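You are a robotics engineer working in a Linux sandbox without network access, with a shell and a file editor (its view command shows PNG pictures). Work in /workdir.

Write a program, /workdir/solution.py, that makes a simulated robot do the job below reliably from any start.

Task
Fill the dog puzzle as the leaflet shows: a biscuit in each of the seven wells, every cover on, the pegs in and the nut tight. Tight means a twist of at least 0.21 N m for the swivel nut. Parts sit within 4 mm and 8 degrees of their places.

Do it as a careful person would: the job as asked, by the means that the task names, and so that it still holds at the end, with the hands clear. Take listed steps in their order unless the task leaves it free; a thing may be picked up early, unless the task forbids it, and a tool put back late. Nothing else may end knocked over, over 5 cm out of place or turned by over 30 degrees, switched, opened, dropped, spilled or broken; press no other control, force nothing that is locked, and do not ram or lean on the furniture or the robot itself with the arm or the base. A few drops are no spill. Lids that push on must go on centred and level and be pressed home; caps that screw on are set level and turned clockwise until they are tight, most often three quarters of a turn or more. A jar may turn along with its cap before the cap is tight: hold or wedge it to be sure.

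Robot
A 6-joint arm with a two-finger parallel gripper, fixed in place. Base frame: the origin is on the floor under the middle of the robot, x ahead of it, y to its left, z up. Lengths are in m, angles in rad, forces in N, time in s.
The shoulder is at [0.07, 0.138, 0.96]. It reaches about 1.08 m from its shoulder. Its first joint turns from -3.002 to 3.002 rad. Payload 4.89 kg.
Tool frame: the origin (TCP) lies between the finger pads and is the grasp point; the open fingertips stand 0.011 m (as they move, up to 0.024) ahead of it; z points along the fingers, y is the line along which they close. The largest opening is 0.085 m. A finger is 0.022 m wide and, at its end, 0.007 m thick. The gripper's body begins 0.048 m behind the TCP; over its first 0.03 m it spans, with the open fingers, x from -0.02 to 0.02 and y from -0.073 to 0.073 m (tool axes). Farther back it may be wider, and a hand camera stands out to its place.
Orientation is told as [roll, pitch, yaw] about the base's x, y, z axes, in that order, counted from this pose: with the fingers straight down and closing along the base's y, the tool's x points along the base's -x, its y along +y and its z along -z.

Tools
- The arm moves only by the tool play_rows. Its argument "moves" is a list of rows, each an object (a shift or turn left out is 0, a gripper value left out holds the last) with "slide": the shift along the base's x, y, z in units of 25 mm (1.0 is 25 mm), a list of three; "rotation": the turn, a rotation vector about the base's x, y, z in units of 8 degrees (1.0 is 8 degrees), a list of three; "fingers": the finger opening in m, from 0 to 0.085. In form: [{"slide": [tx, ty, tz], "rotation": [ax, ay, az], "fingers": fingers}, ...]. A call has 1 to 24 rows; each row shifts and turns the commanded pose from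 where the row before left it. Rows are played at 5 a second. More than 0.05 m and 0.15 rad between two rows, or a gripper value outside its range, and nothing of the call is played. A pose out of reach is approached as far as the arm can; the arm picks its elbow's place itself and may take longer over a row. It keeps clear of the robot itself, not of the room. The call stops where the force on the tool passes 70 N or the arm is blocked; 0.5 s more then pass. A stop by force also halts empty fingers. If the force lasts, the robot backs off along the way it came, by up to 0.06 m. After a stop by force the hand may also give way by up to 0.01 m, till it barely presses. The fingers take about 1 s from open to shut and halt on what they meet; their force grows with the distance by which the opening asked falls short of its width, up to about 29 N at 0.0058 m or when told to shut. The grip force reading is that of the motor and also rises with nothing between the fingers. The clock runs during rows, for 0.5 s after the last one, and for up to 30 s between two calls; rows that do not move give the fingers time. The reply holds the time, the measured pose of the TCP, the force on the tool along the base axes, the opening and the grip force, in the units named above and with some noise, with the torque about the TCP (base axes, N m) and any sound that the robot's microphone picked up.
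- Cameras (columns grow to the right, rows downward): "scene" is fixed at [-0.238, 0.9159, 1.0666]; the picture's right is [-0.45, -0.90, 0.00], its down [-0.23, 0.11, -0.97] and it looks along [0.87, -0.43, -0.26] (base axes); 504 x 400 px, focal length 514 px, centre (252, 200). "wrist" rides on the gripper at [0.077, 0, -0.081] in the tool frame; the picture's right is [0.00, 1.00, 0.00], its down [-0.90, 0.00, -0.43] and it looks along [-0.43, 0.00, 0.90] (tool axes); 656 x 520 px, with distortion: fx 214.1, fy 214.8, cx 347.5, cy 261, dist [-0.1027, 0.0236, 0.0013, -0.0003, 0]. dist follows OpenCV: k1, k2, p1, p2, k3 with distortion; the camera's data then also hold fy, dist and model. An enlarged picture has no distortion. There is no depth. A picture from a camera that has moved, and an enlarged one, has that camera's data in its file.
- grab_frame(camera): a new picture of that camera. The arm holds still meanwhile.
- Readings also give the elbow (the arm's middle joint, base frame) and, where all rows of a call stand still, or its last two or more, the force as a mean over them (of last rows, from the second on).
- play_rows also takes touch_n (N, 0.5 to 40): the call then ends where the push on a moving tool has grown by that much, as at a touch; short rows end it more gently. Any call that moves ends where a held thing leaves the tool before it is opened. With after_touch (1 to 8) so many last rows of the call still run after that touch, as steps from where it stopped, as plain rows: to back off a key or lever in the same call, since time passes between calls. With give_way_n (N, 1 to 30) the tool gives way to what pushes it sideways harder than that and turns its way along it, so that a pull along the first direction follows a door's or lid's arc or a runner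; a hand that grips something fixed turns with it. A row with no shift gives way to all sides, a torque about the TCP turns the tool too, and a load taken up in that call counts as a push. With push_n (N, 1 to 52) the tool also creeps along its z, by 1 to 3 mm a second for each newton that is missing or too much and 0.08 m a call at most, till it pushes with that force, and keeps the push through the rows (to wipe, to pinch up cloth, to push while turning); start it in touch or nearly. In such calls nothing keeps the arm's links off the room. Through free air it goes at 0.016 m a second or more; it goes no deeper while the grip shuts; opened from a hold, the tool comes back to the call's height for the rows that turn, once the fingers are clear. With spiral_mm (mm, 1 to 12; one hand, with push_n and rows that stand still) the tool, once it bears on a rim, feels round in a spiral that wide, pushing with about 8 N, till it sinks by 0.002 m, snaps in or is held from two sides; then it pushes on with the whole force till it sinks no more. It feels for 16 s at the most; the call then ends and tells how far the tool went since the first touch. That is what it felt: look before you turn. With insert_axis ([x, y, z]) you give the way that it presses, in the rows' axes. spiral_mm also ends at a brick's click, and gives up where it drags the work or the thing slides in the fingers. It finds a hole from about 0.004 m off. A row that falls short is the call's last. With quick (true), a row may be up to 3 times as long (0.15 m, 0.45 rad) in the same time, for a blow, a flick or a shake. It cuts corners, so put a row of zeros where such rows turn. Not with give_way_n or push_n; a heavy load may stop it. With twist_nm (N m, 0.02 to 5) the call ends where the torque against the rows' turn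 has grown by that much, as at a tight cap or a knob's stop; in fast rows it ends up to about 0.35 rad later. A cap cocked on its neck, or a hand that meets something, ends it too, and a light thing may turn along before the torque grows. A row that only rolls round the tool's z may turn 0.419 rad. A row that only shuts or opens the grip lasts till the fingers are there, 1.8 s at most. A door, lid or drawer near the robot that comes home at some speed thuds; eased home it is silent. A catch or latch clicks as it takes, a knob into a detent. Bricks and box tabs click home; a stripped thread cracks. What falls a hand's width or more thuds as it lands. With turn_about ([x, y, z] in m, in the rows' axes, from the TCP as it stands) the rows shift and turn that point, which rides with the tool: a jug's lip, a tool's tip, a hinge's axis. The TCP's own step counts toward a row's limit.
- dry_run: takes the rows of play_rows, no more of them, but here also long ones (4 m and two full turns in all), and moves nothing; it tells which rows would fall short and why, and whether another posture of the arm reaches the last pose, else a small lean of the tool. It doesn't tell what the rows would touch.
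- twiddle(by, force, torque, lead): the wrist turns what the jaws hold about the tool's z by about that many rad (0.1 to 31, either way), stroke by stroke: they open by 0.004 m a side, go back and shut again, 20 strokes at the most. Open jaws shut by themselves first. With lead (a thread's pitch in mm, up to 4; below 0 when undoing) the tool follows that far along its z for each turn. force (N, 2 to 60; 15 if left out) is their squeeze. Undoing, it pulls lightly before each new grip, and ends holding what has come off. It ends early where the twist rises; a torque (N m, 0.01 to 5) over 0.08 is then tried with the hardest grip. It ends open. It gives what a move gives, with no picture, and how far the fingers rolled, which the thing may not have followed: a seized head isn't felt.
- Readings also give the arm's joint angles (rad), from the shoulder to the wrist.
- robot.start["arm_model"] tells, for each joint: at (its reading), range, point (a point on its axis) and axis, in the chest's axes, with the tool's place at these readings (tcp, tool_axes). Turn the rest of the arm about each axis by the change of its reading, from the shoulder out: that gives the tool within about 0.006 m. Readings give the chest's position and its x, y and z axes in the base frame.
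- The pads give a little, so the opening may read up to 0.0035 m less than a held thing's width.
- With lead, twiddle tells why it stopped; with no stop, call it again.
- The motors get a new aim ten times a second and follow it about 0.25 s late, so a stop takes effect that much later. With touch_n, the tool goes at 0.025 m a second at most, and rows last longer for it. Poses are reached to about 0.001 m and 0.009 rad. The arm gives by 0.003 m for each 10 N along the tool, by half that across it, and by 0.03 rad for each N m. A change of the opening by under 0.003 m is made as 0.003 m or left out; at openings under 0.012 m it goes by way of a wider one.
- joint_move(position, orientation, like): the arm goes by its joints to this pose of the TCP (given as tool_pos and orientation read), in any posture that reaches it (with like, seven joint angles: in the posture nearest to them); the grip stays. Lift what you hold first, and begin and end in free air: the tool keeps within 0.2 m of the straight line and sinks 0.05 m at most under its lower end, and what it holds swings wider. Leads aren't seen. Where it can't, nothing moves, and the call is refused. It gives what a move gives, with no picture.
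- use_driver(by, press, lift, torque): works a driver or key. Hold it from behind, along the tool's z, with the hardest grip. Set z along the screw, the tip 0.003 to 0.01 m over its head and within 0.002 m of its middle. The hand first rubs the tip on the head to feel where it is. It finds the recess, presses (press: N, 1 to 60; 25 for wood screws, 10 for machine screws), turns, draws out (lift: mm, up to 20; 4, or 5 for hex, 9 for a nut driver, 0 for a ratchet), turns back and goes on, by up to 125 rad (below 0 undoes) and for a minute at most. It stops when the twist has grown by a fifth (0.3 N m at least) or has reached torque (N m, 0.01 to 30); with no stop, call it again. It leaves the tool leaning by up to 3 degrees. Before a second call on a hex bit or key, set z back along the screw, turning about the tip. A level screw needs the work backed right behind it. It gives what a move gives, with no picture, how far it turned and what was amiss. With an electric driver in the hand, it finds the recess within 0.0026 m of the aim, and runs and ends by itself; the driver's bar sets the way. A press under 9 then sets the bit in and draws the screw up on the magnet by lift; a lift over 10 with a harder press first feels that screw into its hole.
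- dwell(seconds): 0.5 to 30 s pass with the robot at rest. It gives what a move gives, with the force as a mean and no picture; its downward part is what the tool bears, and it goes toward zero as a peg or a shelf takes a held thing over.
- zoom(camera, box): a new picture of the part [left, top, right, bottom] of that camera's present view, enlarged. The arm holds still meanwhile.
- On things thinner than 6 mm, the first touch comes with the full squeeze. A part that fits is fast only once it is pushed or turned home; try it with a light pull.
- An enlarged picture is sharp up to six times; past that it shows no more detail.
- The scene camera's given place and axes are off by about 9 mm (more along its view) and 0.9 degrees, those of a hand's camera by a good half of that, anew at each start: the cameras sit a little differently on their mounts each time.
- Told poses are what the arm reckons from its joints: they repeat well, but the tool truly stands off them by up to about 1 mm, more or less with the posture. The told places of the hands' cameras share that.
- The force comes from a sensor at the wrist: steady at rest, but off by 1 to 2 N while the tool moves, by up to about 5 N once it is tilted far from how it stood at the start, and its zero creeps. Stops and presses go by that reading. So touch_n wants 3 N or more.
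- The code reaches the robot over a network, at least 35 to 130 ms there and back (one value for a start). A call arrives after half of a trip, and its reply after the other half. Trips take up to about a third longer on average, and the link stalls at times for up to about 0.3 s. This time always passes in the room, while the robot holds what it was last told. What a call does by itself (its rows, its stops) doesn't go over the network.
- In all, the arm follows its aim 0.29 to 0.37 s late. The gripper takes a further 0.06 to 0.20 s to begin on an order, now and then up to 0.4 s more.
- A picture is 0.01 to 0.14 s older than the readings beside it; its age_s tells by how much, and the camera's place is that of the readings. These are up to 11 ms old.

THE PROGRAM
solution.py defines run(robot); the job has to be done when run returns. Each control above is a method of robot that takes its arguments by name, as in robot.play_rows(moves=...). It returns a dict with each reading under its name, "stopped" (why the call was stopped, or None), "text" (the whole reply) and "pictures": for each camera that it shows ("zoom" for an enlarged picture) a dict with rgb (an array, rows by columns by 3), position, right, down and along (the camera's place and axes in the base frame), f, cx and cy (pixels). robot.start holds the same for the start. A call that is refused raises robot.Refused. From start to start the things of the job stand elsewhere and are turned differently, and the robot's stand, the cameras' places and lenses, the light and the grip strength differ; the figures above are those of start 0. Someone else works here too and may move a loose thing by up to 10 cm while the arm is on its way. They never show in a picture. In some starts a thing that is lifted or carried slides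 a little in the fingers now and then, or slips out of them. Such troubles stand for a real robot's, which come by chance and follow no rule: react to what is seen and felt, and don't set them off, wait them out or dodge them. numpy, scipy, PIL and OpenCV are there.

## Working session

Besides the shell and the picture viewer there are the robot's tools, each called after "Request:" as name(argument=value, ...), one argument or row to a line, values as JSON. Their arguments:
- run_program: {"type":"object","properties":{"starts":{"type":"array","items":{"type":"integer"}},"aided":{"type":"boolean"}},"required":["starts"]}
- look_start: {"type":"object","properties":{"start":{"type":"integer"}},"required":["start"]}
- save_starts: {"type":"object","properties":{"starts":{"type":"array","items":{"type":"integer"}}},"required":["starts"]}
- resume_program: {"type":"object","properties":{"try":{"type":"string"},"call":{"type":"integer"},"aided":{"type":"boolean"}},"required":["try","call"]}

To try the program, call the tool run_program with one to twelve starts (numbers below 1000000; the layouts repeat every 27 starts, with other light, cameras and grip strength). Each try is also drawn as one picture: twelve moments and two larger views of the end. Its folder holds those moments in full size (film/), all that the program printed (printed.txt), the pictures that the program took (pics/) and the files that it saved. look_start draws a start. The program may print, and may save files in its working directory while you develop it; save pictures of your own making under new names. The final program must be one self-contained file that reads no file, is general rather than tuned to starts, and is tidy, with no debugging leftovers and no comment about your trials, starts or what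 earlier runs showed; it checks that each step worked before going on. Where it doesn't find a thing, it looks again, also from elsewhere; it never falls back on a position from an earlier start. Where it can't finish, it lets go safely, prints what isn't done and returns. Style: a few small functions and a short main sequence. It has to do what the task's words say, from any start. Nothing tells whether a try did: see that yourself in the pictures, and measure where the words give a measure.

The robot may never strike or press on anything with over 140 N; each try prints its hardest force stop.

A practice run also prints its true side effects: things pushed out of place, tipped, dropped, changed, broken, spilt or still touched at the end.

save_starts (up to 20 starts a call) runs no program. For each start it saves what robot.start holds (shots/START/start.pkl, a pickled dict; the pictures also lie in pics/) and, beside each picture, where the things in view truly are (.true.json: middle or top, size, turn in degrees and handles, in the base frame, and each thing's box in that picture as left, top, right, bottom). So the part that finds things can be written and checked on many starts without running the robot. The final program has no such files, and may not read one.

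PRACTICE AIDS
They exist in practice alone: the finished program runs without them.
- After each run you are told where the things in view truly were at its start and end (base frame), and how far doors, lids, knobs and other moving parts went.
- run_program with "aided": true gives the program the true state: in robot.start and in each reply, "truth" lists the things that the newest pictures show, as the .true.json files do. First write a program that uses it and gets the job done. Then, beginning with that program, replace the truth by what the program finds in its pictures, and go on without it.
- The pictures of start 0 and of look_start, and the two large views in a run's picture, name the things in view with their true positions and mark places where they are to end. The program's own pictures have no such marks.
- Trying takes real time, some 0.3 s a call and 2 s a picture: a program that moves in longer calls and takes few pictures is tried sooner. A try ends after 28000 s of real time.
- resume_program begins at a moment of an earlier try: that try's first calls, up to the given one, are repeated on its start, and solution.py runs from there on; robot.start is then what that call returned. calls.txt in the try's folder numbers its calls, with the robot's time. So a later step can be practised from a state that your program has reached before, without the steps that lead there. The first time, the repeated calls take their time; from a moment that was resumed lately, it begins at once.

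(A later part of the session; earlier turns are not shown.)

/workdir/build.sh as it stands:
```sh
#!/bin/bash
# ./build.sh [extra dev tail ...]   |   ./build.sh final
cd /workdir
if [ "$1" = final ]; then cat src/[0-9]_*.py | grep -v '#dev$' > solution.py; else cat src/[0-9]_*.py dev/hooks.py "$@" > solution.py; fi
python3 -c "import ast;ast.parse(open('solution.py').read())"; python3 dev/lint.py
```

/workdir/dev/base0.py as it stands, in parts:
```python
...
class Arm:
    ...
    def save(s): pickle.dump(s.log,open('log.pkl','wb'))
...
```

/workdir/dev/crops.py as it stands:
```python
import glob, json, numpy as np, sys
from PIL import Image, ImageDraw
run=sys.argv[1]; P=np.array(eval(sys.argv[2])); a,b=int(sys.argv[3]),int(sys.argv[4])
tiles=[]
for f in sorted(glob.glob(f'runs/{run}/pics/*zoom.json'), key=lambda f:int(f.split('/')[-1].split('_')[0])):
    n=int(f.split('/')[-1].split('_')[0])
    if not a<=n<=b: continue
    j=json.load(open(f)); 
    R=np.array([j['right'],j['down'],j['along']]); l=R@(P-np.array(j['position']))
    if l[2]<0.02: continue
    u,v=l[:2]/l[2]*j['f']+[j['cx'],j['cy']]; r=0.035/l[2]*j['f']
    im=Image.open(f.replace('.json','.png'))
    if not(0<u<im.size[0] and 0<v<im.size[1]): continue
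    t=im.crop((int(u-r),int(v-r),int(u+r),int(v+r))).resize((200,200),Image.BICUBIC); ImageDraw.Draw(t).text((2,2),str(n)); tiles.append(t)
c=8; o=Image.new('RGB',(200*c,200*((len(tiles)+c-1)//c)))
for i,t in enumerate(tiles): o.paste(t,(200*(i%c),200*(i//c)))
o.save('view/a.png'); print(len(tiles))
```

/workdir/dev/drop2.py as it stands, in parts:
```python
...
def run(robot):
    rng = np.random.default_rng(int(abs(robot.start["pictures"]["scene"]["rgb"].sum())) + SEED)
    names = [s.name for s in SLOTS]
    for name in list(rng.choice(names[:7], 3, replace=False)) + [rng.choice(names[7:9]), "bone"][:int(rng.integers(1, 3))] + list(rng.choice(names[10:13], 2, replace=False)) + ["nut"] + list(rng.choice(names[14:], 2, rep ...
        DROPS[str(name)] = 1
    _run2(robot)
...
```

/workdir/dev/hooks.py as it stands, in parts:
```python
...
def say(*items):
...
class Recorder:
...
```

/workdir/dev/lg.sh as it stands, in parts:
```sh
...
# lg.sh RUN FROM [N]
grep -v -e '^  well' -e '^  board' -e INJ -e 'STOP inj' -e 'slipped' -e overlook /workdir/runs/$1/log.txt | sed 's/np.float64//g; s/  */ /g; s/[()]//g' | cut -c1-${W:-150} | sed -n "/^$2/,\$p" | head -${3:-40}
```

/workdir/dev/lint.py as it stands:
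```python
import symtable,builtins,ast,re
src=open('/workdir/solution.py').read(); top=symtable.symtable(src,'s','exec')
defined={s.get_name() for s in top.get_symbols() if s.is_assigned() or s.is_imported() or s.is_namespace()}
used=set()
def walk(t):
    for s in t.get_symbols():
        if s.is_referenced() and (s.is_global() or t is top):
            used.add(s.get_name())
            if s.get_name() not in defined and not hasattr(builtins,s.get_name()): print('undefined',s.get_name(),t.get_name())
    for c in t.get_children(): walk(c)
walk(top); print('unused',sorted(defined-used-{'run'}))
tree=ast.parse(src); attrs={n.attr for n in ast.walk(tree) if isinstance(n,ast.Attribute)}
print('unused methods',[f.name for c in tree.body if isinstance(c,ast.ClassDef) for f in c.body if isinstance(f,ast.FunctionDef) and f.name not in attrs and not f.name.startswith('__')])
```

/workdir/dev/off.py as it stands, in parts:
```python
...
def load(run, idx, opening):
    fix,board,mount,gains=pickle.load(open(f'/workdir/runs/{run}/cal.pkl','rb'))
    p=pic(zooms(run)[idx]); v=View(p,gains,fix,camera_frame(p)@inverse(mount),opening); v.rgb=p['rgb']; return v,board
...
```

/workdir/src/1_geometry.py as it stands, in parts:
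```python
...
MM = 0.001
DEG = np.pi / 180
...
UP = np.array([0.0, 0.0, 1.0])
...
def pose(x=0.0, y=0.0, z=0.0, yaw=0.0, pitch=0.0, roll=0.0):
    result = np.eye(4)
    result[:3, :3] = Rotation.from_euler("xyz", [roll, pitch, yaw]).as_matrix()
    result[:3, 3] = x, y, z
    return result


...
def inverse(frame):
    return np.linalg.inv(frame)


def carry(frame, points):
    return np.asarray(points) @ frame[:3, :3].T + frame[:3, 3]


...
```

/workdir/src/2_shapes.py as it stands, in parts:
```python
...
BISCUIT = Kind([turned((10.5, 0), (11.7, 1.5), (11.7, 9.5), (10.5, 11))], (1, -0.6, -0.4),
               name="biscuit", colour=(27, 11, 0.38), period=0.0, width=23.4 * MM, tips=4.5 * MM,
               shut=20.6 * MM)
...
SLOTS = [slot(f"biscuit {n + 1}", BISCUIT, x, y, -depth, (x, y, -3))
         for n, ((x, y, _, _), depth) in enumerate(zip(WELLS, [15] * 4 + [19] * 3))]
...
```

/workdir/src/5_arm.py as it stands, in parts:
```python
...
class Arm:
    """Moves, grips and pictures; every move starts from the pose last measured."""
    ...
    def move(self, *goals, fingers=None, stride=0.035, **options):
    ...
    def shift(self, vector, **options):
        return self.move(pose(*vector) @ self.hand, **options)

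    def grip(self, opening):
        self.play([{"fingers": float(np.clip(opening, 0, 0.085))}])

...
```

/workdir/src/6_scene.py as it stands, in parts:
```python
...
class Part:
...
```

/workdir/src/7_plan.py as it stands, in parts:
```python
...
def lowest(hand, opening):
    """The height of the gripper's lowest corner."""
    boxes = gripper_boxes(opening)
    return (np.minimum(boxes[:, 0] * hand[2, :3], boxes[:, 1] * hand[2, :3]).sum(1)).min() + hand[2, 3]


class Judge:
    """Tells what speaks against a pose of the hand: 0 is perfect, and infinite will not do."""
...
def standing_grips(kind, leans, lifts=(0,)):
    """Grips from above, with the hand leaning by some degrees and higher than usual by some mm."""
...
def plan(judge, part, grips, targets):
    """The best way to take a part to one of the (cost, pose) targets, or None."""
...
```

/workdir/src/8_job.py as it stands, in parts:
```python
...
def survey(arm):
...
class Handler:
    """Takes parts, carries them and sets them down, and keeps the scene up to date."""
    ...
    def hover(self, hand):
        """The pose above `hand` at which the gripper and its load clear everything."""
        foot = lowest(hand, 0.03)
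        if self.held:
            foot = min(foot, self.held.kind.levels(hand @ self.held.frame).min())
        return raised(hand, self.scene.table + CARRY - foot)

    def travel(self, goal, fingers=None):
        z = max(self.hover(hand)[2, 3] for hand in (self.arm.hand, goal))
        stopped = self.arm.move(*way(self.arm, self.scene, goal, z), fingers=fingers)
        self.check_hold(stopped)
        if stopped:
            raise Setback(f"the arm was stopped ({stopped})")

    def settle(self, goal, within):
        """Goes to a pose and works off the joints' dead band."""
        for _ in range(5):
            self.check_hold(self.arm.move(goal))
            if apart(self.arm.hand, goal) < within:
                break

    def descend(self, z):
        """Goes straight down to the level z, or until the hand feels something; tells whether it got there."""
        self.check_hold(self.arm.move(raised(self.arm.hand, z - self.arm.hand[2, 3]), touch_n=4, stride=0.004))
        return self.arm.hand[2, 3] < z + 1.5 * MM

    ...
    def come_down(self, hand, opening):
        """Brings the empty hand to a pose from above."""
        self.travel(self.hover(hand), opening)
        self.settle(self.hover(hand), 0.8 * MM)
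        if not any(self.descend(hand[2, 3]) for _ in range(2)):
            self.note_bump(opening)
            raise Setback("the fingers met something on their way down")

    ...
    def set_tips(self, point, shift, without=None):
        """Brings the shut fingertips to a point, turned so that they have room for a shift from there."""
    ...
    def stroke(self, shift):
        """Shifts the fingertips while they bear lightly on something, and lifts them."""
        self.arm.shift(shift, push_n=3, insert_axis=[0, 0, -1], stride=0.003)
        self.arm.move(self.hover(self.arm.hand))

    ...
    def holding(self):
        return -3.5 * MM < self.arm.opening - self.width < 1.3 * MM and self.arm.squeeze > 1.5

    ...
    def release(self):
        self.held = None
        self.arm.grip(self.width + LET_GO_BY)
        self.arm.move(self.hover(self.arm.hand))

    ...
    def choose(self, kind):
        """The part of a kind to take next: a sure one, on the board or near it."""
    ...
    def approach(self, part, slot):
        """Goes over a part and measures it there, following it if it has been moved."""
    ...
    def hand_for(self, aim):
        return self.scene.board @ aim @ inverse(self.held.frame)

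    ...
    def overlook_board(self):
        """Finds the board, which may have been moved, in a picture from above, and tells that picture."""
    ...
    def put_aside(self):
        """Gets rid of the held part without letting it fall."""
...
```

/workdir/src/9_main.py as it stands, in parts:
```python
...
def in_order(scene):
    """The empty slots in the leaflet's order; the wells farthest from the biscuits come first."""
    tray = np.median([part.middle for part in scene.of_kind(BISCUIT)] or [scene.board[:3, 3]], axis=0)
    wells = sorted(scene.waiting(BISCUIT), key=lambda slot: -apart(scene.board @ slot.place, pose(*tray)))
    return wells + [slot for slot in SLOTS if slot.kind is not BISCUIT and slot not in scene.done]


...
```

View /workdir/view/a.png

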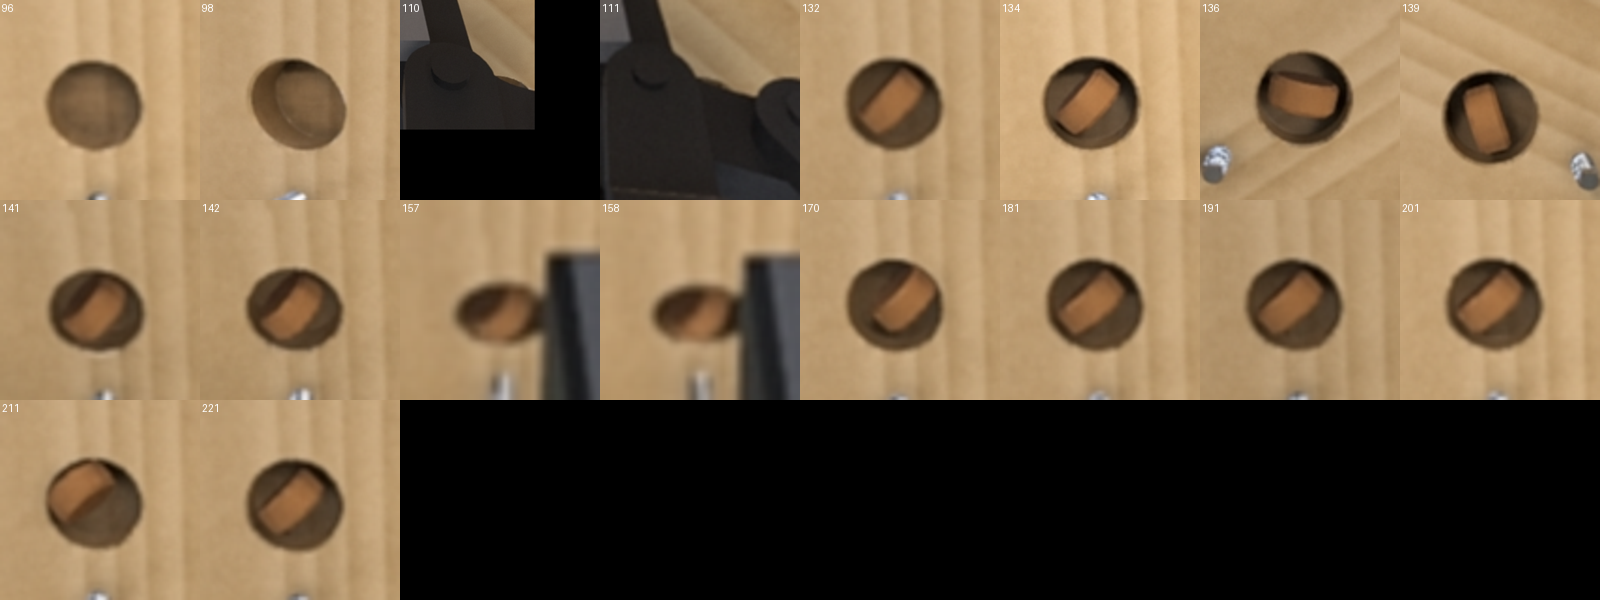

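```bash
cd /workdir && for r in 017_start30 017_start46; do grep -B4 -A1 LOST runs/$r/log.txt | cut -c1-170; echo; done; grep -l "slipped" runs/0*/printed.txt | tr '\n' ' '; sed -n 125,135p runs/021_start3/calls.txt; grep -n "def feel_well" -A18 src/9_main.py
```

```text
peg 3 452
  seen [0.8014 0.2218 0.7407] -0. 0.87 0.9
  grip 17.7 38.2 [ 0.2202 -0.1637 -0.2319] roll -6.7 3.66 lean 0. 0. True
  STOP stopped in row 15: the held thing left the tool; the commanded pose is now the measured one
  LOST [0.647  0.5842 0.8719] 0. 28.6
  SETBACK the peg slipped out of the fingers
--
peg 3 541
  seen [0.3062 0.6728 0.7407] -0. 0.93 0.97
  grip 17.7 38.6 [-0.0833  0.48    0.4577] roll 0.86 3.61 lean 0. 0. True
  STOP stopped in row 8: the held thing left the tool; the commanded pose is now the measured one
  LOST [0.4577 0.661  0.8726] 0. 28.
  SETBACK the peg slipped out of the fingers
--
nut 679
  seen [0.6375 0.3098 0.7407] -0. 0.98 0.99
  grip 28.7 38.4 [-0.4  -0.12  0.  ] roll -1.44 3.8 lean 0. 0. True
  STOP stopped in row 12: the held thing left the tool; the commanded pose is now the measured one
  LOST [0.5766 0.5846 0.8443] 0. 31.5
  SETBACK the nut slipped out of the fingers

peg 2 367
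  seen [0.737  0.0395 0.74  ] -0. 0.94 0.93
  grip 17.7 33. [ 0.2248 -0.5046  0.0893] roll -6.76 -73.65 lean 4. 4. True
  STOP stopped in row 13: the held thing left the tool; the commanded pose is now the measured one
  LOST [0.679  0.3416 0.8719] 0. 24.1
  SETBACK the peg slipped out of the fingers

runs/012_start0/printed.txt runs/012_start7/printed.txt runs/013_start7/printed.txt runs/014_start1/printed.txt runs/014_start3/printed.txt runs/014_start5/printed.txt runs/014_start6/printed.txt runs/015_start1/printed.txt runs/015_start10/printed.txt runs/015_start4/printed.txt runs/015_start6/printed.txt runs/015_start8/printed.txt runs/015_start9/printed.txt runs/016_start1/printed.txt runs/016_start10/printed.txt runs/016_start11/printed.txt runs/016_start13/printed.txt runs/016_start6/printed.txt runs/016_start8/printed.txt runs/017_start30/printed.txt runs/017_start46/printed.txt runs/018_start10/printed.txt runs/018_start11/printed.txt runs/018_start13/printed.txt runs/018_start29/printed.txt runs/018_start39/printed.txt runs/018_start43/printed.txt runs/018_start45/printed.txt runs/018_start8/printed.txt runs/019_start67/printed.txt runs/021_start10/printed.txt runs/021_start11/printed.txt runs/021_start13/printed.txt runs/021_start14/printed.txt runs/021_start16/printed.txt runs/021_start19/printed.txt runs/021_start3/printed.txt runs/021_start5/printed.txt 125 214.1 s play_rows
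126 214.2 s zoom
127 214.5 s zoom
128 218.6 s play_rows
129 219.5 s play_rows
130 219.6 s zoom
131 220.7 s zoom
132 226.5 s play_rows
133 227.4 s play_rows
134 228.3 s play_rows
135 230.8 s play_rows
48:def feel_well(handler, slot):
49-    """Feels whether a biscuit has fallen into a well, and lays it flat if it stands on its edge."""
50-    arm, scene = handler.arm, handler.scene
51-    for turn in np.array([0, 90, 180, 270, 45, 225]) * DEG:
52-        top = carry(scene.board @ slot.place, BISCUIT.height * UP)
53-        handler.set_tips(top + 17 * MM * UP, scene.board[:3, 0] * MM)
54-        flat = arm.hand[2, 3] + top[2] - lowest(arm.hand, 0)
55-        empty = any(handler.descend(flat - 4 * MM) for _ in range(2))
56-        say("  felt", slot.name, (arm.hand[2, 3] - flat) / MM, arm.force)  #dev
57-        if arm.hand[2, 3] < flat + 2.5 * MM:
58-            arm.move(handler.hover(arm.hand))
59-            return not empty
60-        handler.stroke(scene.board[:3, :3] @ carry(pose(yaw=turn), [9 * MM, 0, 0]))
61-        handler.overlook_board()
62-    return False
63-
64-
65-def close_slider(handler, slot, force):
66-    """Pushes a slider by its knob from the end of its track up to the stop."""
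```

```bash
cd /workdir && cat > dev/edge1.py <<'E'
CAP = 2500
def on_edge(handler, slot, rng):
    arm, scene = handler.arm, handler.scene
    part = handler.approach(handler.choose(BISCUIT), slot)
    judge = Judge(arm, scene, part)
    for z in (0.016, 0.02, 0.026, 0.032):
        targets = [(rng.uniform(0, 12) + 0.5 * (90 - tilt), scene.board @ pose(*slot.place[:2, 3], z, turn, tilt * DEG) @ pose(z=-5.5 * MM, yaw=spin))
                   for turn in TURNS for tilt in (88, 80) for spin in (0,)]
        choice = plan(judge, part, [g for g in standing_grips(BISCUIT, (-36, -30, 30, 36)) if g.cost < 15], targets)
        if choice:
            break
    else:
        say("no plan", slot.name); return False
    handler.come_down(choice.hand, choice.opening)
    handler.width = choice.width
    arm.grip(BISCUIT.shut)
    if not handler.holding():
        arm.grip(choice.opening); say("no hold"); return False
    scene.loose.remove(part)
    handler.held = Part(BISCUIT, inverse(arm.hand) @ part.frame)
    aim = inverse(scene.board) @ choice.target
    handler.travel(handler.hover(handler.hand_for(aim)))
    handler.settle(handler.hover(handler.hand_for(aim)), 0.8 * MM)
    handler.descend(handler.hand_for(aim)[2, 3])
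    handler.release()
    return True

def probe(handler, slot):
    arm, scene = handler.arm, handler.scene
    top = carry(scene.board @ slot.place, BISCUIT.height * UP)
    handler.set_tips(top + 17 * MM * UP, scene.board[:3, 0] * MM)
    flat = arm.hand[2, 3] + top[2] - lowest(arm.hand, 0)
    any(handler.descend(flat - 4 * MM) for _ in range(2))
    return (arm.hand[2, 3] - flat) / MM

def stir(handler, radius, force, turns=1.5):
    arm = handler.arm
    a = np.linspace(0, 1, 20)
    pts = [pose(*(radius * min(1, 3 * t, 6 * (1 - t)) * np.array([np.cos(2 * np.pi * turns * t), np.sin(2 * np.pi * turns * t), 0]))) @ arm.hand for t in a]
    z0 = arm.hand[2, 3]
    r = arm.move(*pts, push_n=force, insert_axis=[0, 0, -1])
    say("   stir", r, (arm.hand[2, 3] - z0) / MM, arm.force)
    arm.move(handler.hover(arm.hand))

def run(robot):
    rng = np.random.default_rng(int(abs(robot.start["pictures"]["scene"]["rgb"].sum())))
    arm = Arm(Recorder(robot))
    handler = Handler(arm, survey(arm))
    scene = handler.scene
    for n, slot in enumerate(in_order(scene)[:7]):
        try:
            if not on_edge(handler, slot, rng):
                continue
            variant = int(rng.integers(3))
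            for k in range(4):
                handler.overlook_board()
                h = probe(handler, slot)
                say("WELL", slot.name, "variant", variant, "try", k, "height", h, "pic", arm.count)
                if h < 2.5:
                    arm.move(handler.hover(arm.hand)); break
                if variant == 0:
                    handler.stroke(scene.board[:3, :3] @ carry(pose(yaw=k * 135 * DEG), [18 * MM, 0, 0]))
                elif variant == 1:
                    stir(handler, 8 * MM, 3)
                else:
                    stir(handler, 8 * MM, 5)
            scene.done.append(slot)
        except Setback as e:
            say("setback", e)
            if handler.held: handler.put_aside()
            arm.move(handler.hover(arm.hand))
    handler.overlook_board()
E
./build.sh dev/edge1.py
```

```text
unused ['_', '_note']
unused methods []
```

Request:
run_program(
  starts=[2,9,11,13,18,7],
  aided=true,
)

```text
start 2: the program ran to its end; ended at 464 s after 197 calls; force stops 0; side effects: none; picture: runs/022_start2/film.png
truly, at the start (base frame, m): dog puzzle board middle [0.564, 0.449, 0.765], turned -131.0 degrees; dog biscuit middle [0.322, 0.726, 0.749], turned -15.0 degrees; dog biscuit middle [0.365, 0.694, 0.749], turned 5.0 degrees; dog biscuit middle [0.409, 0.663, 0.749], turned 25.0 degrees; dog biscuit middle [0.453, 0.632, 0.749], turned 45.0 degrees; dog biscuit middle [0.374, 0.753, 0.749], turned 65.0 degrees; dog biscuit middle [0.418, 0.722, 0.749], turned 85.0 degrees; dog biscuit middle [0.462, 0.69, 0.749], turned 105.0 degrees; puzzle slider middle [0.896, 0.055, 0.755], turned -86.0 degrees; puzzle slider middle [0.579, 0.213, 0.755], turned 113.0 degrees; swivel bone middle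 [0.308, 0.52, 0.745], turned 55.0 degrees; locking peg middle [0.622, 0.294, 0.762], turned 61.0 degrees; locking peg middle [0.79, 0.412, 0.762], turned 144.0 degrees; locking peg middle [0.702, 0.214, 0.762], turned 33.0 degrees; round lid middle [0.844, 0.373, 0.757], turned -111.0 degrees; square lid middle [0.965, 0.337, 0.757], turned -170.0 degrees
truly, at the end (base frame, m): dog puzzle board middle [0.566, 0.448, 0.765], turned -131.0 degrees; dog biscuit middle [0.549, 0.517, 0.757], turned 41.0 degrees; dog biscuit middle [0.492, 0.459, 0.757], turned -169.0 degrees; dog biscuit middle [0.51, 0.374, 0.753], turned 62.0 degrees; dog biscuit middle [0.527, 0.306, 0.753], turned 94.0 degrees; dog biscuit middle [0.374, 0.753, 0.749], turned 65.0 degrees; dog biscuit middle [0.664, 0.503, 0.763], turned 141.0 degrees; dog biscuit middle [0.618, 0.45, 0.757], turned -5.0 degrees; puzzle slider middle [0.896, 0.055, 0.755], turned -86.0 degrees; puzzle slider middle [0.579, 0.213, 0.755], turned 113.0 degrees; swivel bone middle [0.308, 0.52, 0.745], turned 55.0 degrees; locking peg middle [0.622, 0.294, 0.762], turned 61.0 degrees; locking peg middle [0.79, 0.412, 0.762], turned 144.0 degrees; locking peg middle [0.702, 0.214, 0.762], turned 33.0 degrees; round lid middle [0.844, 0.373, 0.757], turned -111.0 degrees; square lid middle [0.965, 0.337, 0.757], turned -170.0 degrees

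start 9: the program ran to its end; ended at 387 s after 160 calls; force stops 0; side effects: none; picture: runs/022_start9/film.png
truly, at the start (base frame, m): dog puzzle board middle [0.392, 0.52, 0.765], turned 48.0 degrees; dog biscuit middle [0.151, 0.765, 0.749], turned -19.0 degrees; dog biscuit middle [0.193, 0.731, 0.749], turned 1.0 degrees; dog biscuit middle [0.235, 0.697, 0.749], turned 21.0 degrees; dog biscuit middle [0.277, 0.663, 0.749], turned 41.0 degrees; dog biscuit middle [0.206, 0.79, 0.749], turned 61.0 degrees; dog biscuit middle [0.247, 0.756, 0.749], turned 81.0 degrees; dog biscuit middle [0.289, 0.722, 0.749], turned 101.0 degrees; puzzle slider middle [0.813, 0.263, 0.755], turned 61.0 degrees; puzzle slider middle [0.493, 0.333, 0.755], turned -131.0 degrees; swivel bone middle [0.074, 0.589, 0.745], turned -82.0 degrees; locking peg middle [0.559, 0.395, 0.762], turned 82.0 degrees; locking peg middle [0.584, 0.483, 0.762], turned -92.0 degrees; locking peg middle [0.562, 0.094, 0.762], turned 143.0 degrees; round lid middle [0.707, 0.135, 0.757], turned -121.0 degrees; square lid middle [0.684, 0.429, 0.757], turned 162.0 degrees
truly, at the end (base frame, m): dog puzzle board middle [0.392, 0.52, 0.765], turned 48.0 degrees; dog biscuit middle [0.433, 0.66, 0.753], turned 148.0 degrees; dog biscuit middle [0.446, 0.593, 0.759], turned -13.0 degrees; dog biscuit middle [0.461, 0.509, 0.757], turned 63.0 degrees; dog biscuit middle [0.409, 0.447, 0.757], turned -106.0 degrees; dog biscuit middle [0.338, 0.524, 0.757], turned 110.0 degrees; dog biscuit middle [0.378, 0.597, 0.753], turned -179.0 degrees; dog biscuit middle [0.272, 0.75, 0.749], turned -43.0 degrees; puzzle slider middle [0.813, 0.263, 0.755], turned 61.0 degrees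; puzzle slider middle [0.493, 0.333, 0.755], turned -131.0 degrees; swivel bone middle [0.074, 0.589, 0.745], turned -82.0 degrees; locking peg middle [0.559, 0.395, 0.762], turned 82.0 degrees; locking peg middle [0.584, 0.483, 0.762], turned -92.0 degrees; locking peg middle [0.562, 0.094, 0.762], turned 143.0 degrees; round lid middle [0.707, 0.135, 0.757], turned -121.0 degrees; square lid middle [0.684, 0.429, 0.757], turned 162.0 degrees

start 11: the program ran to its end; ended at 645 s after 283 calls; force stops 0; side effects: none; picture: runs/022_start11/film.png
truly, at the start (base frame, m): dog puzzle board middle [0.619, 0.046, 0.765], turned -91.0 degrees; dog biscuit middle [0.65, 0.439, 0.749], turned -56.0 degrees; dog biscuit middle [0.664, 0.386, 0.749], turned -36.0 degrees; dog biscuit middle [0.677, 0.334, 0.749], turned -16.0 degrees; dog biscuit middle [0.691, 0.282, 0.749], turned 4.0 degrees; dog biscuit middle [0.708, 0.426, 0.749], turned 24.0 degrees; dog biscuit middle [0.722, 0.373, 0.749], turned 44.0 degrees; dog biscuit middle [0.735, 0.321, 0.749], turned 64.0 degrees; puzzle slider middle [0.598, -0.199, 0.755], turned 110.0 degrees; puzzle slider middle [0.435, 0.117, 0.755], turned 30.0 degrees; swivel bone middle [0.492, 0.46, 0.745], turned -19.0 degrees; locking peg middle [0.456, -0.161, 0.762], turned 68.0 degrees; locking peg middle [0.609, -0.14, 0.762], turned -91.0 degrees; locking peg middle [0.45, -0.201, 0.762], turned 167.0 degrees; round lid middle [0.59, -0.32, 0.757], turned 79.0 degrees; square lid middle [0.805, -0.147, 0.757], turned 51.0 degrees
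truly, at the end (base frame, m): dog puzzle board middle [0.619, 0.046, 0.765], turned -91.0 degrees; dog biscuit middle [0.554, 0.091, 0.763], turned 8.0 degrees; dog biscuit middle [0.553, 0.007, 0.763], turned -116.0 degrees; dog biscuit middle [0.628, -0.042, 0.759], turned -141.0 degrees; dog biscuit middle [0.683, -0.09, 0.76], turned 73.0 degrees; dog biscuit middle [0.66, 0.147, 0.757], turned 104.0 degrees; dog biscuit middle [0.657, 0.084, 0.757], turned -10.0 degrees; dog biscuit middle [0.68, 0.0, 0.753], turned 24.0 degrees; puzzle slider middle [0.598, -0.199, 0.755], turned 110.0 degrees; puzzle slider middle [0.435, 0.117, 0.755], turned 30.0 degrees; swivel bone middle [0.492, 0.46, 0.745], turned -19.0 degrees; locking peg middle [0.456, -0.161, 0.762], turned 68.0 degrees; locking peg middle [0.609, -0.14, 0.762], turned -91.0 degrees; locking peg middle [0.45, -0.201, 0.762], turned 167.0 degrees; round lid middle [0.59, -0.32, 0.757], turned 79.0 degrees; square lid middle [0.805, -0.147, 0.757], turned 51.0 degrees

start 13: the program ran to its end; ended at 450 s after 191 calls; force stops 0; side effects: none; picture: runs/022_start13/film.png
truly, at the start (base frame, m): dog puzzle board middle [0.506, 0.513, 0.765], turned 53.0 degrees; dog biscuit middle [0.264, 0.83, 0.749], turned -36.0 degrees; dog biscuit middle [0.294, 0.786, 0.749], turned -16.0 degrees; dog biscuit middle [0.324, 0.741, 0.749], turned 4.0 degrees; dog biscuit middle [0.354, 0.696, 0.749], turned 24.0 degrees; dog biscuit middle [0.323, 0.837, 0.749], turned 44.0 degrees; dog biscuit middle [0.353, 0.793, 0.749], turned 64.0 degrees; dog biscuit middle [0.383, 0.748, 0.749], turned 84.0 degrees; puzzle slider middle [0.566, 0.306, 0.755], turned 87.0 degrees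; puzzle slider middle [0.647, 0.361, 0.755], turned -78.0 degrees; swivel bone middle [0.151, 0.662, 0.745], turned 86.0 degrees; locking peg middle [0.585, 0.212, 0.762], turned -165.0 degrees; locking peg middle [0.736, 0.123, 0.762], turned 3.0 degrees; locking peg middle [0.82, 0.403, 0.762], turned 47.0 degrees; round lid middle [0.735, 0.466, 0.757], turned 32.0 degrees; square lid middle [0.878, 0.381, 0.757], turned -78.0 degrees
truly, at the end (base frame, m): dog puzzle board middle [0.506, 0.513, 0.765], turned 53.0 degrees; dog biscuit middle [0.555, 0.582, 0.753], turned 70.0 degrees; dog biscuit middle [0.458, 0.509, 0.757], turned 103.0 degrees; dog biscuit middle [0.581, 0.505, 0.757], turned 106.0 degrees; dog biscuit middle [0.535, 0.444, 0.757], turned -143.0 degrees; dog biscuit middle [0.536, 0.655, 0.753], turned -120.0 degrees; dog biscuit middle [0.485, 0.59, 0.759], turned 24.0 degrees; dog biscuit middle [0.409, 0.449, 0.757], turned 148.0 degrees; puzzle slider middle [0.566, 0.306, 0.755], turned 87.0 degrees; puzzle slider middle [0.647, 0.361, 0.755], turned -78.0 degrees; swivel bone middle [0.151, 0.662, 0.745], turned 86.0 degrees; locking peg middle [0.585, 0.212, 0.762], turned -165.0 degrees; locking peg middle [0.736, 0.123, 0.762], turned 3.0 degrees; locking peg middle [0.82, 0.403, 0.762], turned 47.0 degrees; round lid middle [0.735, 0.466, 0.757], turned 32.0 degrees; square lid middle [0.878, 0.381, 0.757], turned -78.0 degrees

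start 18: the program ran to its end; ended at 396 s after 173 calls; force stops 0; side effects: none; picture: runs/022_start18/film.png
truly, at the start (base frame, m): dog puzzle board middle [0.618, 0.182, 0.765], turned 104.0 degrees; dog biscuit middle [0.683, 0.593, 0.749], turned -70.0 degrees; dog biscuit middle [0.683, 0.539, 0.749], turned -50.0 degrees; dog biscuit middle [0.683, 0.485, 0.749], turned -30.0 degrees; dog biscuit middle [0.683, 0.431, 0.749], turned -10.0 degrees; dog biscuit middle [0.736, 0.566, 0.749], turned 10.0 degrees; dog biscuit middle [0.736, 0.512, 0.749], turned 30.0 degrees; dog biscuit middle [0.736, 0.458, 0.749], turned 50.0 degrees; puzzle slider middle [0.57, -0.079, 0.755], turned 177.0 degrees; puzzle slider middle [0.485, -0.106, 0.755], turned 121.0 degrees; swivel bone middle [0.528, 0.583, 0.745], turned -135.0 degrees; locking peg middle [0.646, -0.106, 0.762], turned 37.0 degrees; locking peg middle [0.46, -0.234, 0.762], turned -72.0 degrees; locking peg middle [0.792, -0.07, 0.762], turned -59.0 degrees; round lid middle [0.686, -0.326, 0.757], turned -121.0 degrees; square lid middle [0.519, -0.24, 0.757], turned -10.0 degrees
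truly, at the end (base frame, m): dog puzzle board middle [0.617, 0.183, 0.765], turned 104.0 degrees; dog biscuit middle [0.543, 0.215, 0.753], turned 29.0 degrees; dog biscuit middle [0.523, 0.287, 0.753], turned -1.0 degrees; dog biscuit middle [0.684, 0.159, 0.757], turned -58.0 degrees; dog biscuit middle [0.601, 0.074, 0.757], turned -92.0 degrees; dog biscuit middle [0.736, 0.566, 0.749], turned 10.0 degrees; dog biscuit middle [0.595, 0.265, 0.753], turned -156.0 degrees; dog biscuit middle [0.589, 0.137, 0.757], turned 148.0 degrees; puzzle slider middle [0.57, -0.079, 0.755], turned 177.0 degrees; puzzle slider middle [0.485, -0.106, 0.755], turned 121.0 degrees; swivel bone middle [0.528, 0.583, 0.745], turned -135.0 degrees; locking peg middle [0.646, -0.106, 0.762], turned 37.0 degrees; locking peg middle [0.46, -0.234, 0.762], turned -72.0 degrees; locking peg middle [0.792, -0.07, 0.762], turned -59.0 degrees; round lid middle [0.686, -0.326, 0.757], turned -121.0 degrees; square lid middle [0.519, -0.24, 0.757], turned -10.0 degrees

start 7: the program ran to its end; ended at 492 s after 208 calls; force stops 0; side effects: none; picture: runs/022_start7/film.png
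truly, at the start (base frame, m): dog puzzle board middle [0.472, 0.532, 0.765], turned -45.0 degrees; dog biscuit middle [0.133, 0.802, 0.749], turned -16.0 degrees; dog biscuit middle [0.177, 0.77, 0.749], turned 4.0 degrees; dog biscuit middle [0.22, 0.738, 0.749], turned 24.0 degrees; dog biscuit middle [0.264, 0.706, 0.749], turned 44.0 degrees; dog biscuit middle [0.186, 0.829, 0.749], turned 64.0 degrees; dog biscuit middle [0.23, 0.797, 0.749], turned 84.0 degrees; dog biscuit middle [0.273, 0.765, 0.749], turned 104.0 degrees; puzzle slider middle [0.387, 0.393, 0.755], turned -14.0 degrees; puzzle slider middle [0.681, 0.277, 0.755], turned -42.0 degrees; swivel bone middle [0.066, 0.698, 0.745], turned 139.0 degrees; locking peg middle [0.612, 0.602, 0.762], turned 91.0 degrees; locking peg middle [0.528, 0.247, 0.762], turned -82.0 degrees; locking peg middle [0.916, 0.36, 0.762], turned 33.0 degrees; round lid middle [0.633, 0.185, 0.757], turned -156.0 degrees; square lid middle [0.608, 0.33, 0.757], turned -140.0 degrees
truly, at the end (base frame, m): dog puzzle board middle [0.472, 0.532, 0.765], turned -45.0 degrees; dog biscuit middle [0.428, 0.632, 0.757], turned 120.0 degrees; dog biscuit middle [0.551, 0.543, 0.753], turned -8.0 degrees; dog biscuit middle [0.456, 0.455, 0.763], turned 48.0 degrees; dog biscuit middle [0.604, 0.49, 0.759], turned 167.0 degrees; dog biscuit middle [0.186, 0.829, 0.749], turned 64.0 degrees; dog biscuit middle [0.23, 0.797, 0.749], turned 84.0 degrees; dog biscuit middle [0.396, 0.515, 0.757], turned 60.0 degrees; puzzle slider middle [0.387, 0.393, 0.755], turned -14.0 degrees; puzzle slider middle [0.681, 0.277, 0.755], turned -42.0 degrees; swivel bone middle [0.066, 0.698, 0.745], turned 139.0 degrees; locking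 peg middle [0.612, 0.602, 0.762], turned 91.0 degrees; locking peg middle [0.528, 0.247, 0.762], turned -82.0 degrees; locking peg middle [0.916, 0.36, 0.762], turned 33.0 degrees; round lid middle [0.633, 0.185, 0.757], turned -156.0 degrees; square lid middle [0.608, 0.33, 0.757], turned -140.0 degrees
```

```bash
cd /workdir && for s in 2 9 11 13 18 7; do echo "== $s"; grep -E "WELL|stir|no plan|no hold|setback" runs/022_start$s/log.txt | sed 's/WELL biscuit /w/; s/variant /v/; s/try /t/; s/height //; s/pic /#/' | cut -c1-70 | tr '\n' '|' | sed 's/|w\([0-9]\) v\([0-9]\) t0/\nw\1 v\2 t0/g; s/ *stir None//g'; echo; done
```

```text
== 2
w7 v2 t0 -0.86 #14|no hold
w6 v1 t0 -0.9 #17
w4 v1 t0 -0.51 #22
w3 v2 t0 11.81 #25| 0.6 [-0.1  1.1  5. ]|w3 v2 t1 11.3 #26| 0. [ 0.6 -0.8  3.7]|w3 v2 t2 11.25 #27| 0.4 [-1.6 -0.8  4.6]|w3 v2 t3 11.4 #28| 0.4 [-0.9 -1.4  4.3]
w1 v0 t0 -0.53 #30
w2 v1 t0 8.78 #32| -8.6 [ 0.2 -0.6 -0.4]|w2 v1 t1 -0.44 #33|
== 9
w2 v0 t0 0.59 #14
w1 v0 t0 11.99 #16|w1 v0 t1 12.05 #17|w1 v0 t2 0.49 #18|setback the biscuit slipped out of the fingers|setback the biscuit slipped out of the fingers
w4 v1 t0 0.57 #22
w7 v0 t0 -0.26 #24
w5 v0 t0 -0.26 #26|
== 11
w7 v0 t0 11.06 #14|w7 v0 t1 11.3 #15|w7 v0 t2 10.87 #16|w7 v0 t3 10.98 #17
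w6 v2 t0 11.11 #19| 0.2 [-1.1  0.7  4.1]|w6 v2 t1 10.98 #20| 0.2 [-0.8  0.4  2.4]|w6 v2 t2 11.17 #21| 0.2 [1.  0.6 3.8]|w6 v2 t3 11.04 #22| 0.5 [0.8 0.5 3. ]
w1 v2 t0 12.47 #24| 0.6 [-1.   0.3  6.5]|w1 v2 t1 11.47 #25| 0.9 [-2.1  1.6  6.7]|w1 v2 t2 11.41 #26| 0.5 [-1.4  1.8  6.7]|w1 v2 t3 11.57 #27| 0.6 [-0.9  1.6  4.5]
w5 v1 t0 -0.79 #29
w2 v1 t0 11.46 #31| 1.4 [-0.1  0.1  3.7]|w2 v1 t1 11.33 #32| 1.3 [-0.1  1.   4.4]|w2 v1 t2 11.54 #33| 0.1 [0.  0.6 1.9]|w2 v1 t3 11.22 #34| 1.3 [0.1 1.3 3.8]
w4 v0 t0 8.93 #36|w4 v0 t1 -0.25 #37
w3 v2 t0 -0.42 #39|
== 13
w2 v0 t0 -0.24 #14
w1 v1 t0 -0.44 #16
w3 v1 t0 -0.3 #18
w4 v1 t0 -0.3 #20
w6 v2 t0 -0.65 #22
w5 v1 t0 11.56 #24| 0.5 [ 0.3 -0.5  2.1]|w5 v1 t1 10.97 #25| 0.6 [ 1.1 -0.6  1.6]|w5 v1 t2 10.97 #26| 0.4 [ 1.  -0.1  1.4]|w5 v1 t3 11.23 #27| 1.1 [-0.3 -0.6  2.3]
w7 v0 t0 -0.95 #29|
== 18
w3 v0 t0 3.41 #14|w3 v0 t1 -0.66 #15
w4 v2 t0 -0.6 #17
w2 v1 t0 -0.83 #19
w5 v0 t0 -1.28 #21|setback the biscuit slipped out of the fingers
w7 v0 t0 -1.2 #24
w6 v2 t0 2.87 #29| -4.3 [-2.5  2.   5.9]|w6 v2 t1 -1.24 #30|
== 7
w7 v2 t0 10.97 #14| 0.4 [-1.4  1.   5.2]|w7 v2 t1 10.77 #15| 0.7 [-0.3  0.4  3.8]|w7 v2 t2 10.94 #16| 1.1 [-0.3  1.2  6.7]|w7 v2 t3 11.09 #17| 0.7 [-0.4  2.6  5. ]|setback the biscuit slipped out of the fingers
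w5 v2 t0 3.3 #20| -4.2 [-2.3  3.   4.4]|w5 v2 t1 -0.6 #21
w1 v1 t0 11.22 #23| 1.3 [0.3 1.  2. ]|w1 v1 t1 11.39 #24| 0.3 [0.2 1.  2.3]|w1 v1 t2 11.27 #25| 1.6 [0.2 0.4 4.5]|w1 v1 t3 11.37 #26| 1.7 [-0.5  0.8  3.5]|no hold
w2 v1 t0 -0.41 #32
w3 v2 t0 -0.4 #34|
```

```bash
cd /workdir && cat > dev/edge2.py <<'E'
CAP = 9000
def probe(handler, slot):
    arm, scene = handler.arm, handler.scene
    top = carry(scene.board @ slot.place, BISCUIT.height * UP)
    handler.set_tips(top + 17 * MM * UP, scene.board[:3, 0] * MM)
    flat = arm.hand[2, 3] + top[2] - lowest(arm.hand, 0)
    any(handler.descend(flat - 4 * MM) for _ in range(2))
    return (arm.hand[2, 3] - flat) / MM

def sweeps(scene, slot):
    for aside, turn in product((0, 5, -5), (0, 90, 180, 270, 45, 135, 225, 315)):
        line = scene.board @ pose(*slot.place[:2, 3], 1.5 * MM, turn * DEG)
        yield (aside, turn), carry(line, np.array([(-26, aside, 0), (9, aside, 0)]) * MM)

def run(robot):
    arm = Arm(Recorder(robot))
    handler = Handler(arm, survey(arm))
    scene = handler.scene
    for n in WHICH:
        slot = SLOTS[n - 1]
        ways = sweeps(scene, slot)
        for k in range(7):
            try:
                handler.overlook_board()
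                h = probe(handler, slot)
                say("WELL", slot.name, "try", k, "height", h, "pic", arm.count)
                if h < 2.5:
                    arm.move(handler.hover(arm.hand)); break
                if h < 10:
                    handler.stroke(scene.board[:3, :3] @ carry(pose(yaw=k * 135 * DEG), [9 * MM, 0, 0]))
                    continue
                for tag, (a, b) in ways:
                    try:
                        handler.set_tips(a, b - a)
                    except Setback as e:
                        if "room" not in str(e): say("  ", tag, e)
                        scene.bumps.clear()
                        continue
                    p0 = arm.hand[:3, 3].copy()
                    r = arm.shift(b - a, touch_n=3.5, stride=0.004)
                    say("  sweep", tag, np.linalg.norm(arm.hand[:3, 3] - p0) / MM, arm.force, bool(r))
                    arm.shift(3 * MM * (a - b) / np.linalg.norm(a - b))
                    arm.move(handler.hover(arm.hand))
                    break
            except Setback as e:
                say("setback", e)
                arm.move(handler.hover(arm.hand))
    handler.overlook_board()
WHICH = (1, 2, 6, 7)
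E
./build.sh dev/edge2.py; tail -1 runs/022_start11/calls.txt; grep -n "def __init__" -A16 src/5_arm.py | head -30
```

```text
unused ['_', '_note']
unused methods []
283 644.8 s zoom
7:    def __init__(self, robot):
8-        self.robot = robot
9-        self.note(robot.start)
10-        self.lens = robot.start["pictures"]["wrist"]
11-        self.mount = inverse(self.hand) @ camera_frame(self.lens)
12-        self.gains = white_balance(self.lens["rgb"])
13-        self.fix = np.eye(4)
14-        model = robot.start["arm_model"]
15-        points, axes = np.array(model["point"]), np.array(model["axis"])
16-        self.base = points[0] + robot.start["chest position"]
17-        self.links = sum(np.linalg.norm(np.cross(points[b] - points[a], axes[1])) for a, b in ((1, 3), (3, 4)))
18-        self.sideways = (points[5] - points[0]) @ axes[1]
19-        self.wrist = abs((points[6] - points[5]) @ axes[5])
20-        self.length = abs((model["tcp"] - points[5]) @ axes[6])
21-        self.roll_limit = model["range"][6][1] - 8 * DEG
22-
23-    def note(self, reply):
```

Request:
resume_program(
  try="022_start11",
  call=283,
  aided=true,
)

```text
start 11: the program crashed; ended at 645 s after 0 calls; force stops 0; side effects: none; picture: runs/023_start11/film.png
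truly, at the start (base frame, m): dog puzzle board middle [0.619, 0.046, 0.765], turned -91.0 degrees; dog biscuit middle [0.65, 0.439, 0.749], turned -56.0 degrees; dog biscuit middle [0.664, 0.386, 0.749], turned -36.0 degrees; dog biscuit middle [0.677, 0.334, 0.749], turned -16.0 degrees; dog biscuit middle [0.691, 0.282, 0.749], turned 4.0 degrees; dog biscuit middle [0.708, 0.426, 0.749], turned 24.0 degrees; dog biscuit middle [0.722, 0.373, 0.749], turned 44.0 degrees; dog biscuit middle [0.735, 0.321, 0.749], turned 64.0 degrees; puzzle slider middle [0.598, -0.199, 0.755], turned 110.0 degrees; puzzle slider middle [0.435, 0.117, 0.755], turned 30.0 degrees; swivel bone middle [0.492, 0.46, 0.745], turned -19.0 degrees; locking peg middle [0.456, -0.161, 0.762], turned 68.0 degrees; locking peg middle [0.609, -0.14, 0.762], turned -91.0 degrees; locking peg middle [0.45, -0.201, 0.762], turned 167.0 degrees; round lid middle [0.59, -0.32, 0.757], turned 79.0 degrees; square lid middle [0.805, -0.147, 0.757], turned 51.0 degrees
truly, at the end (base frame, m): dog puzzle board middle [0.619, 0.046, 0.765], turned -91.0 degrees; dog biscuit middle [0.554, 0.091, 0.763], turned 8.0 degrees; dog biscuit middle [0.553, 0.007, 0.763], turned -116.0 degrees; dog biscuit middle [0.628, -0.042, 0.759], turned -141.0 degrees; dog biscuit middle [0.683, -0.09, 0.76], turned 73.0 degrees; dog biscuit middle [0.66, 0.147, 0.757], turned 104.0 degrees; dog biscuit middle [0.657, 0.084, 0.757], turned -10.0 degrees; dog biscuit middle [0.68, 0.0, 0.753], turned 24.0 degrees; puzzle slider middle [0.598, -0.199, 0.755], turned 110.0 degrees; puzzle slider middle [0.435, 0.117, 0.755], turned 30.0 degrees; swivel bone middle [0.492, 0.46, 0.745], turned -19.0 degrees; locking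 peg middle [0.456, -0.161, 0.762], turned 68.0 degrees; locking peg middle [0.609, -0.14, 0.762], turned -91.0 degrees; locking peg middle [0.45, -0.201, 0.762], turned 167.0 degrees; round lid middle [0.59, -0.32, 0.757], turned 79.0 degrees; square lid middle [0.805, -0.147, 0.757], turned 51.0 degrees
Traceback (most recent call last):
  File "solution.py", line 1774, in run
    arm = Arm(Recorder(robot))
  File "solution.py", line 629, in __init__
    self.lens = robot.start["pictures"]["wrist"]
                ~~~~~~~~~~~~~~~~~~~~~~~^^^^^^^^^
KeyError: 'wrist'
```

```bash
cd /workdir && python3 - <<'E'
import pickle, numpy as np
s=pickle.load(open('shots/11/start.pkl','rb'))
m={k:(np.array(v).tolist()) for k,v in s['arm_model'].items() if k in('point','axis','range','tcp')}
open('dev/resumed.py','w').write(f'''
_run3 = run
def run(robot):
    start = dict(robot.dwell(seconds=0.5))
    start["pictures"] = {{c: robot.grab_frame(camera=c)["pictures"][c] for c in ("wrist", "scene")}}
    start["arm_model"] = {m}
    robot.start = start
    _run3(robot)
''')
E
./build.sh dev/edge2.py dev/resumed.py
```

```text
unused ['_', '_note']
unused methods []
```

Request:
resume_program(
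  try="022_start11",
  call=283,
  aided=true,
)

```text
start 11: the program ran to its end; ended at 1112 s after 242 calls; force stops 0; side effects: none; picture: runs/024_start11/film.png
truly, at the start (base frame, m): dog puzzle board middle [0.619, 0.046, 0.765], turned -91.0 degrees; dog biscuit middle [0.65, 0.439, 0.749], turned -56.0 degrees; dog biscuit middle [0.664, 0.386, 0.749], turned -36.0 degrees; dog biscuit middle [0.677, 0.334, 0.749], turned -16.0 degrees; dog biscuit middle [0.691, 0.282, 0.749], turned 4.0 degrees; dog biscuit middle [0.708, 0.426, 0.749], turned 24.0 degrees; dog biscuit middle [0.722, 0.373, 0.749], turned 44.0 degrees; dog biscuit middle [0.735, 0.321, 0.749], turned 64.0 degrees; puzzle slider middle [0.598, -0.199, 0.755], turned 110.0 degrees; puzzle slider middle [0.435, 0.117, 0.755], turned 30.0 degrees; swivel bone middle [0.492, 0.46, 0.745], turned -19.0 degrees; locking peg middle [0.456, -0.161, 0.762], turned 68.0 degrees; locking peg middle [0.609, -0.14, 0.762], turned -91.0 degrees; locking peg middle [0.45, -0.201, 0.762], turned 167.0 degrees; round lid middle [0.59, -0.32, 0.757], turned 79.0 degrees; square lid middle [0.805, -0.147, 0.757], turned 51.0 degrees
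truly, at the end (base frame, m): dog puzzle board middle [0.619, 0.047, 0.765], turned -91.0 degrees; dog biscuit middle [0.555, 0.087, 0.757], turned -44.0 degrees; dog biscuit middle [0.554, 0.011, 0.763], turned -120.0 degrees; dog biscuit middle [0.629, -0.047, 0.753], turned 163.0 degrees; dog biscuit middle [0.681, -0.085, 0.753], turned 78.0 degrees; dog biscuit middle [0.66, 0.148, 0.757], turned 104.0 degrees; dog biscuit middle [0.657, 0.085, 0.757], turned -10.0 degrees; dog biscuit middle [0.68, 0.001, 0.753], turned 24.0 degrees; puzzle slider middle [0.598, -0.199, 0.755], turned 110.0 degrees; puzzle slider middle [0.435, 0.117, 0.755], turned 30.0 degrees; swivel bone middle [0.492, 0.46, 0.745], turned -19.0 degrees; locking peg middle [0.456, -0.161, 0.762], turned 68.0 degrees; locking peg middle [0.609, -0.14, 0.762], turned -91.0 degrees; locking peg middle [0.45, -0.201, 0.762], turned 167.0 degrees; round lid middle [0.59, -0.32, 0.757], turned 79.0 degrees; square lid middle [0.805, -0.147, 0.757], turned 51.0 degrees
```

```bash
cd /workdir && ls runs | tail -2; cat runs/$(ls runs | tail -1)/log.txt | grep -v overlook | cut -c1-120
```

```text
023_start11
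024_start11
cal [2.15 1.69 2.82] [0.6187 0.0462 0.7669] -90.67 0.83
leaflet [0.8397 0.1407 0.7399] 4.72 0.99 0.72
WELL biscuit 1 try 0 height 11.38 pic 13
  sweep (0, 180) 15.91 [0.7 0.  0.8] True
WELL biscuit 1 try 1 height 11.28 pic 14
  sweep (5, 180) 16.91 [0.3 0.2 0.9] True
WELL biscuit 1 try 2 height 11.32 pic 15
  sweep (-5, 180) 16.4 [ 0.2 -0.5  0.9] True
WELL biscuit 1 try 3 height 11.21 pic 16
WELL biscuit 1 try 4 height 11.15 pic 17
WELL biscuit 1 try 5 height 11.28 pic 18
WELL biscuit 1 try 6 height 11.27 pic 19
WELL biscuit 2 try 0 height 11.04 pic 20
  sweep (0, 0) 17.12 [0.2 0.4 1.2] True
WELL biscuit 2 try 1 height 11.36 pic 21
  sweep (5, 0) 24.61 [0.2 0.6 0.6] True
WELL biscuit 2 try 2 height 10.78 pic 22
  sweep (-5, 0) 25.91 [0.1 0.6 1. ] True
WELL biscuit 2 try 3 height -0.59 pic 23
WELL biscuit 6 try 0 height 10.45 pic 24
  sweep (0, 0) 15.91 [0.5 1.1 2.2] True
WELL biscuit 6 try 1 height 10.83 pic 25
  sweep (0, 90) 17.15 [-0.4  0.8  3.4] True
WELL biscuit 6 try 2 height 10.61 pic 26
  sweep (0, 180) 20.74 [ 0.1 -0.3  3.2] True
WELL biscuit 6 try 3 height 10.72 pic 27
  sweep (0, 270) 8.02 [1.2 0.4 2.7] True
WELL biscuit 6 try 4 height 10.63 pic 28
  sweep (0, 45) 34.94 [-0.1  1.   1.3] False
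WELL biscuit 6 try 5 height 9.57 pic 29
WELL biscuit 6 try 6 height -1.06 pic 30
WELL biscuit 7 try 0 height 9.37 pic 31
WELL biscuit 7 try 1 height -1.15 pic 32
```

```bash
cd /workdir && python3 dev/crops.py 024_start11 "[0.555,0.006,0.765]" 12 22; cp view/a.png view/b.png; python3 dev/crops.py 024_start11 "[0.555,0.089,0.765]" 19 26; cp view/a.png view/c.png; python3 dev/crops.py 024_start11 "[0.624,-0.043,0.765]" 24 32; python3 -c "
from PIL import Image
ims=[Image.open(f'view/{x}.png') for x in 'bca']
o=Image.new('RGB',(1600,sum(i.size[1] for i in ims)));y=0
for i in ims: o.paste(i,(0,y)); y+=i.size[1]
o.save('view/a.png')"; ls runs/024_start11/pics | head -8
```

```text
331_zoom.json
331_zoom.png
333_wrist.json
333_wrist.png
334_scene.json
334_scene.png
336_zoom.json
336_zoom.pngTraceback (most recent call last):
    fh = fp.fileno()
         ^^^^^^^^^
AttributeError: '_idat' object has no attribute 'fileno'

During handling of the above exception, another exception occurred:

Traceback (most recent call last):
  File "/workdir/dev/crops.py", line 17, in <module>
    o.save('view/a.png'); print(len(tiles))
    ~~~~~~^^^^^^^^^^^^^^
ValueError: cannot write empty image
Traceback (most recent call last):
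AttributeError: '_idat' object has no attribute 'fileno'

During handling of the above exception, another exception occurred:

Traceback (most recent call last):
  File "/workdir/dev/crops.py", line 17, in <module>
    o.save('view/a.png'); print(len(tiles))
    ~~~~~~^^^^^^^^^^^^^^
ValueError: cannot write empty image
Traceback (most recent call last):
AttributeError: '_idat' object has no attribute 'fileno'

During handling of the above exception, another exception occurred:

Traceback (most recent call last):
  File "/workdir/dev/crops.py", line 17, in <module>
    o.save('view/a.png'); print(len(tiles))
    ~~~~~~^^^^^^^^^^^^^^
ValueError: cannot write empty image
Traceback (most recent call last):
  File "<string>", line 3, in <module>
    ims=[Image.open(f'view/{x}.png') for x in 'bca']
         ~~~~~~~~~~^^^^^^^^^^^^^^^^^
PIL.UnidentifiedImageError: cannot identify image file 'view/b.png'
```

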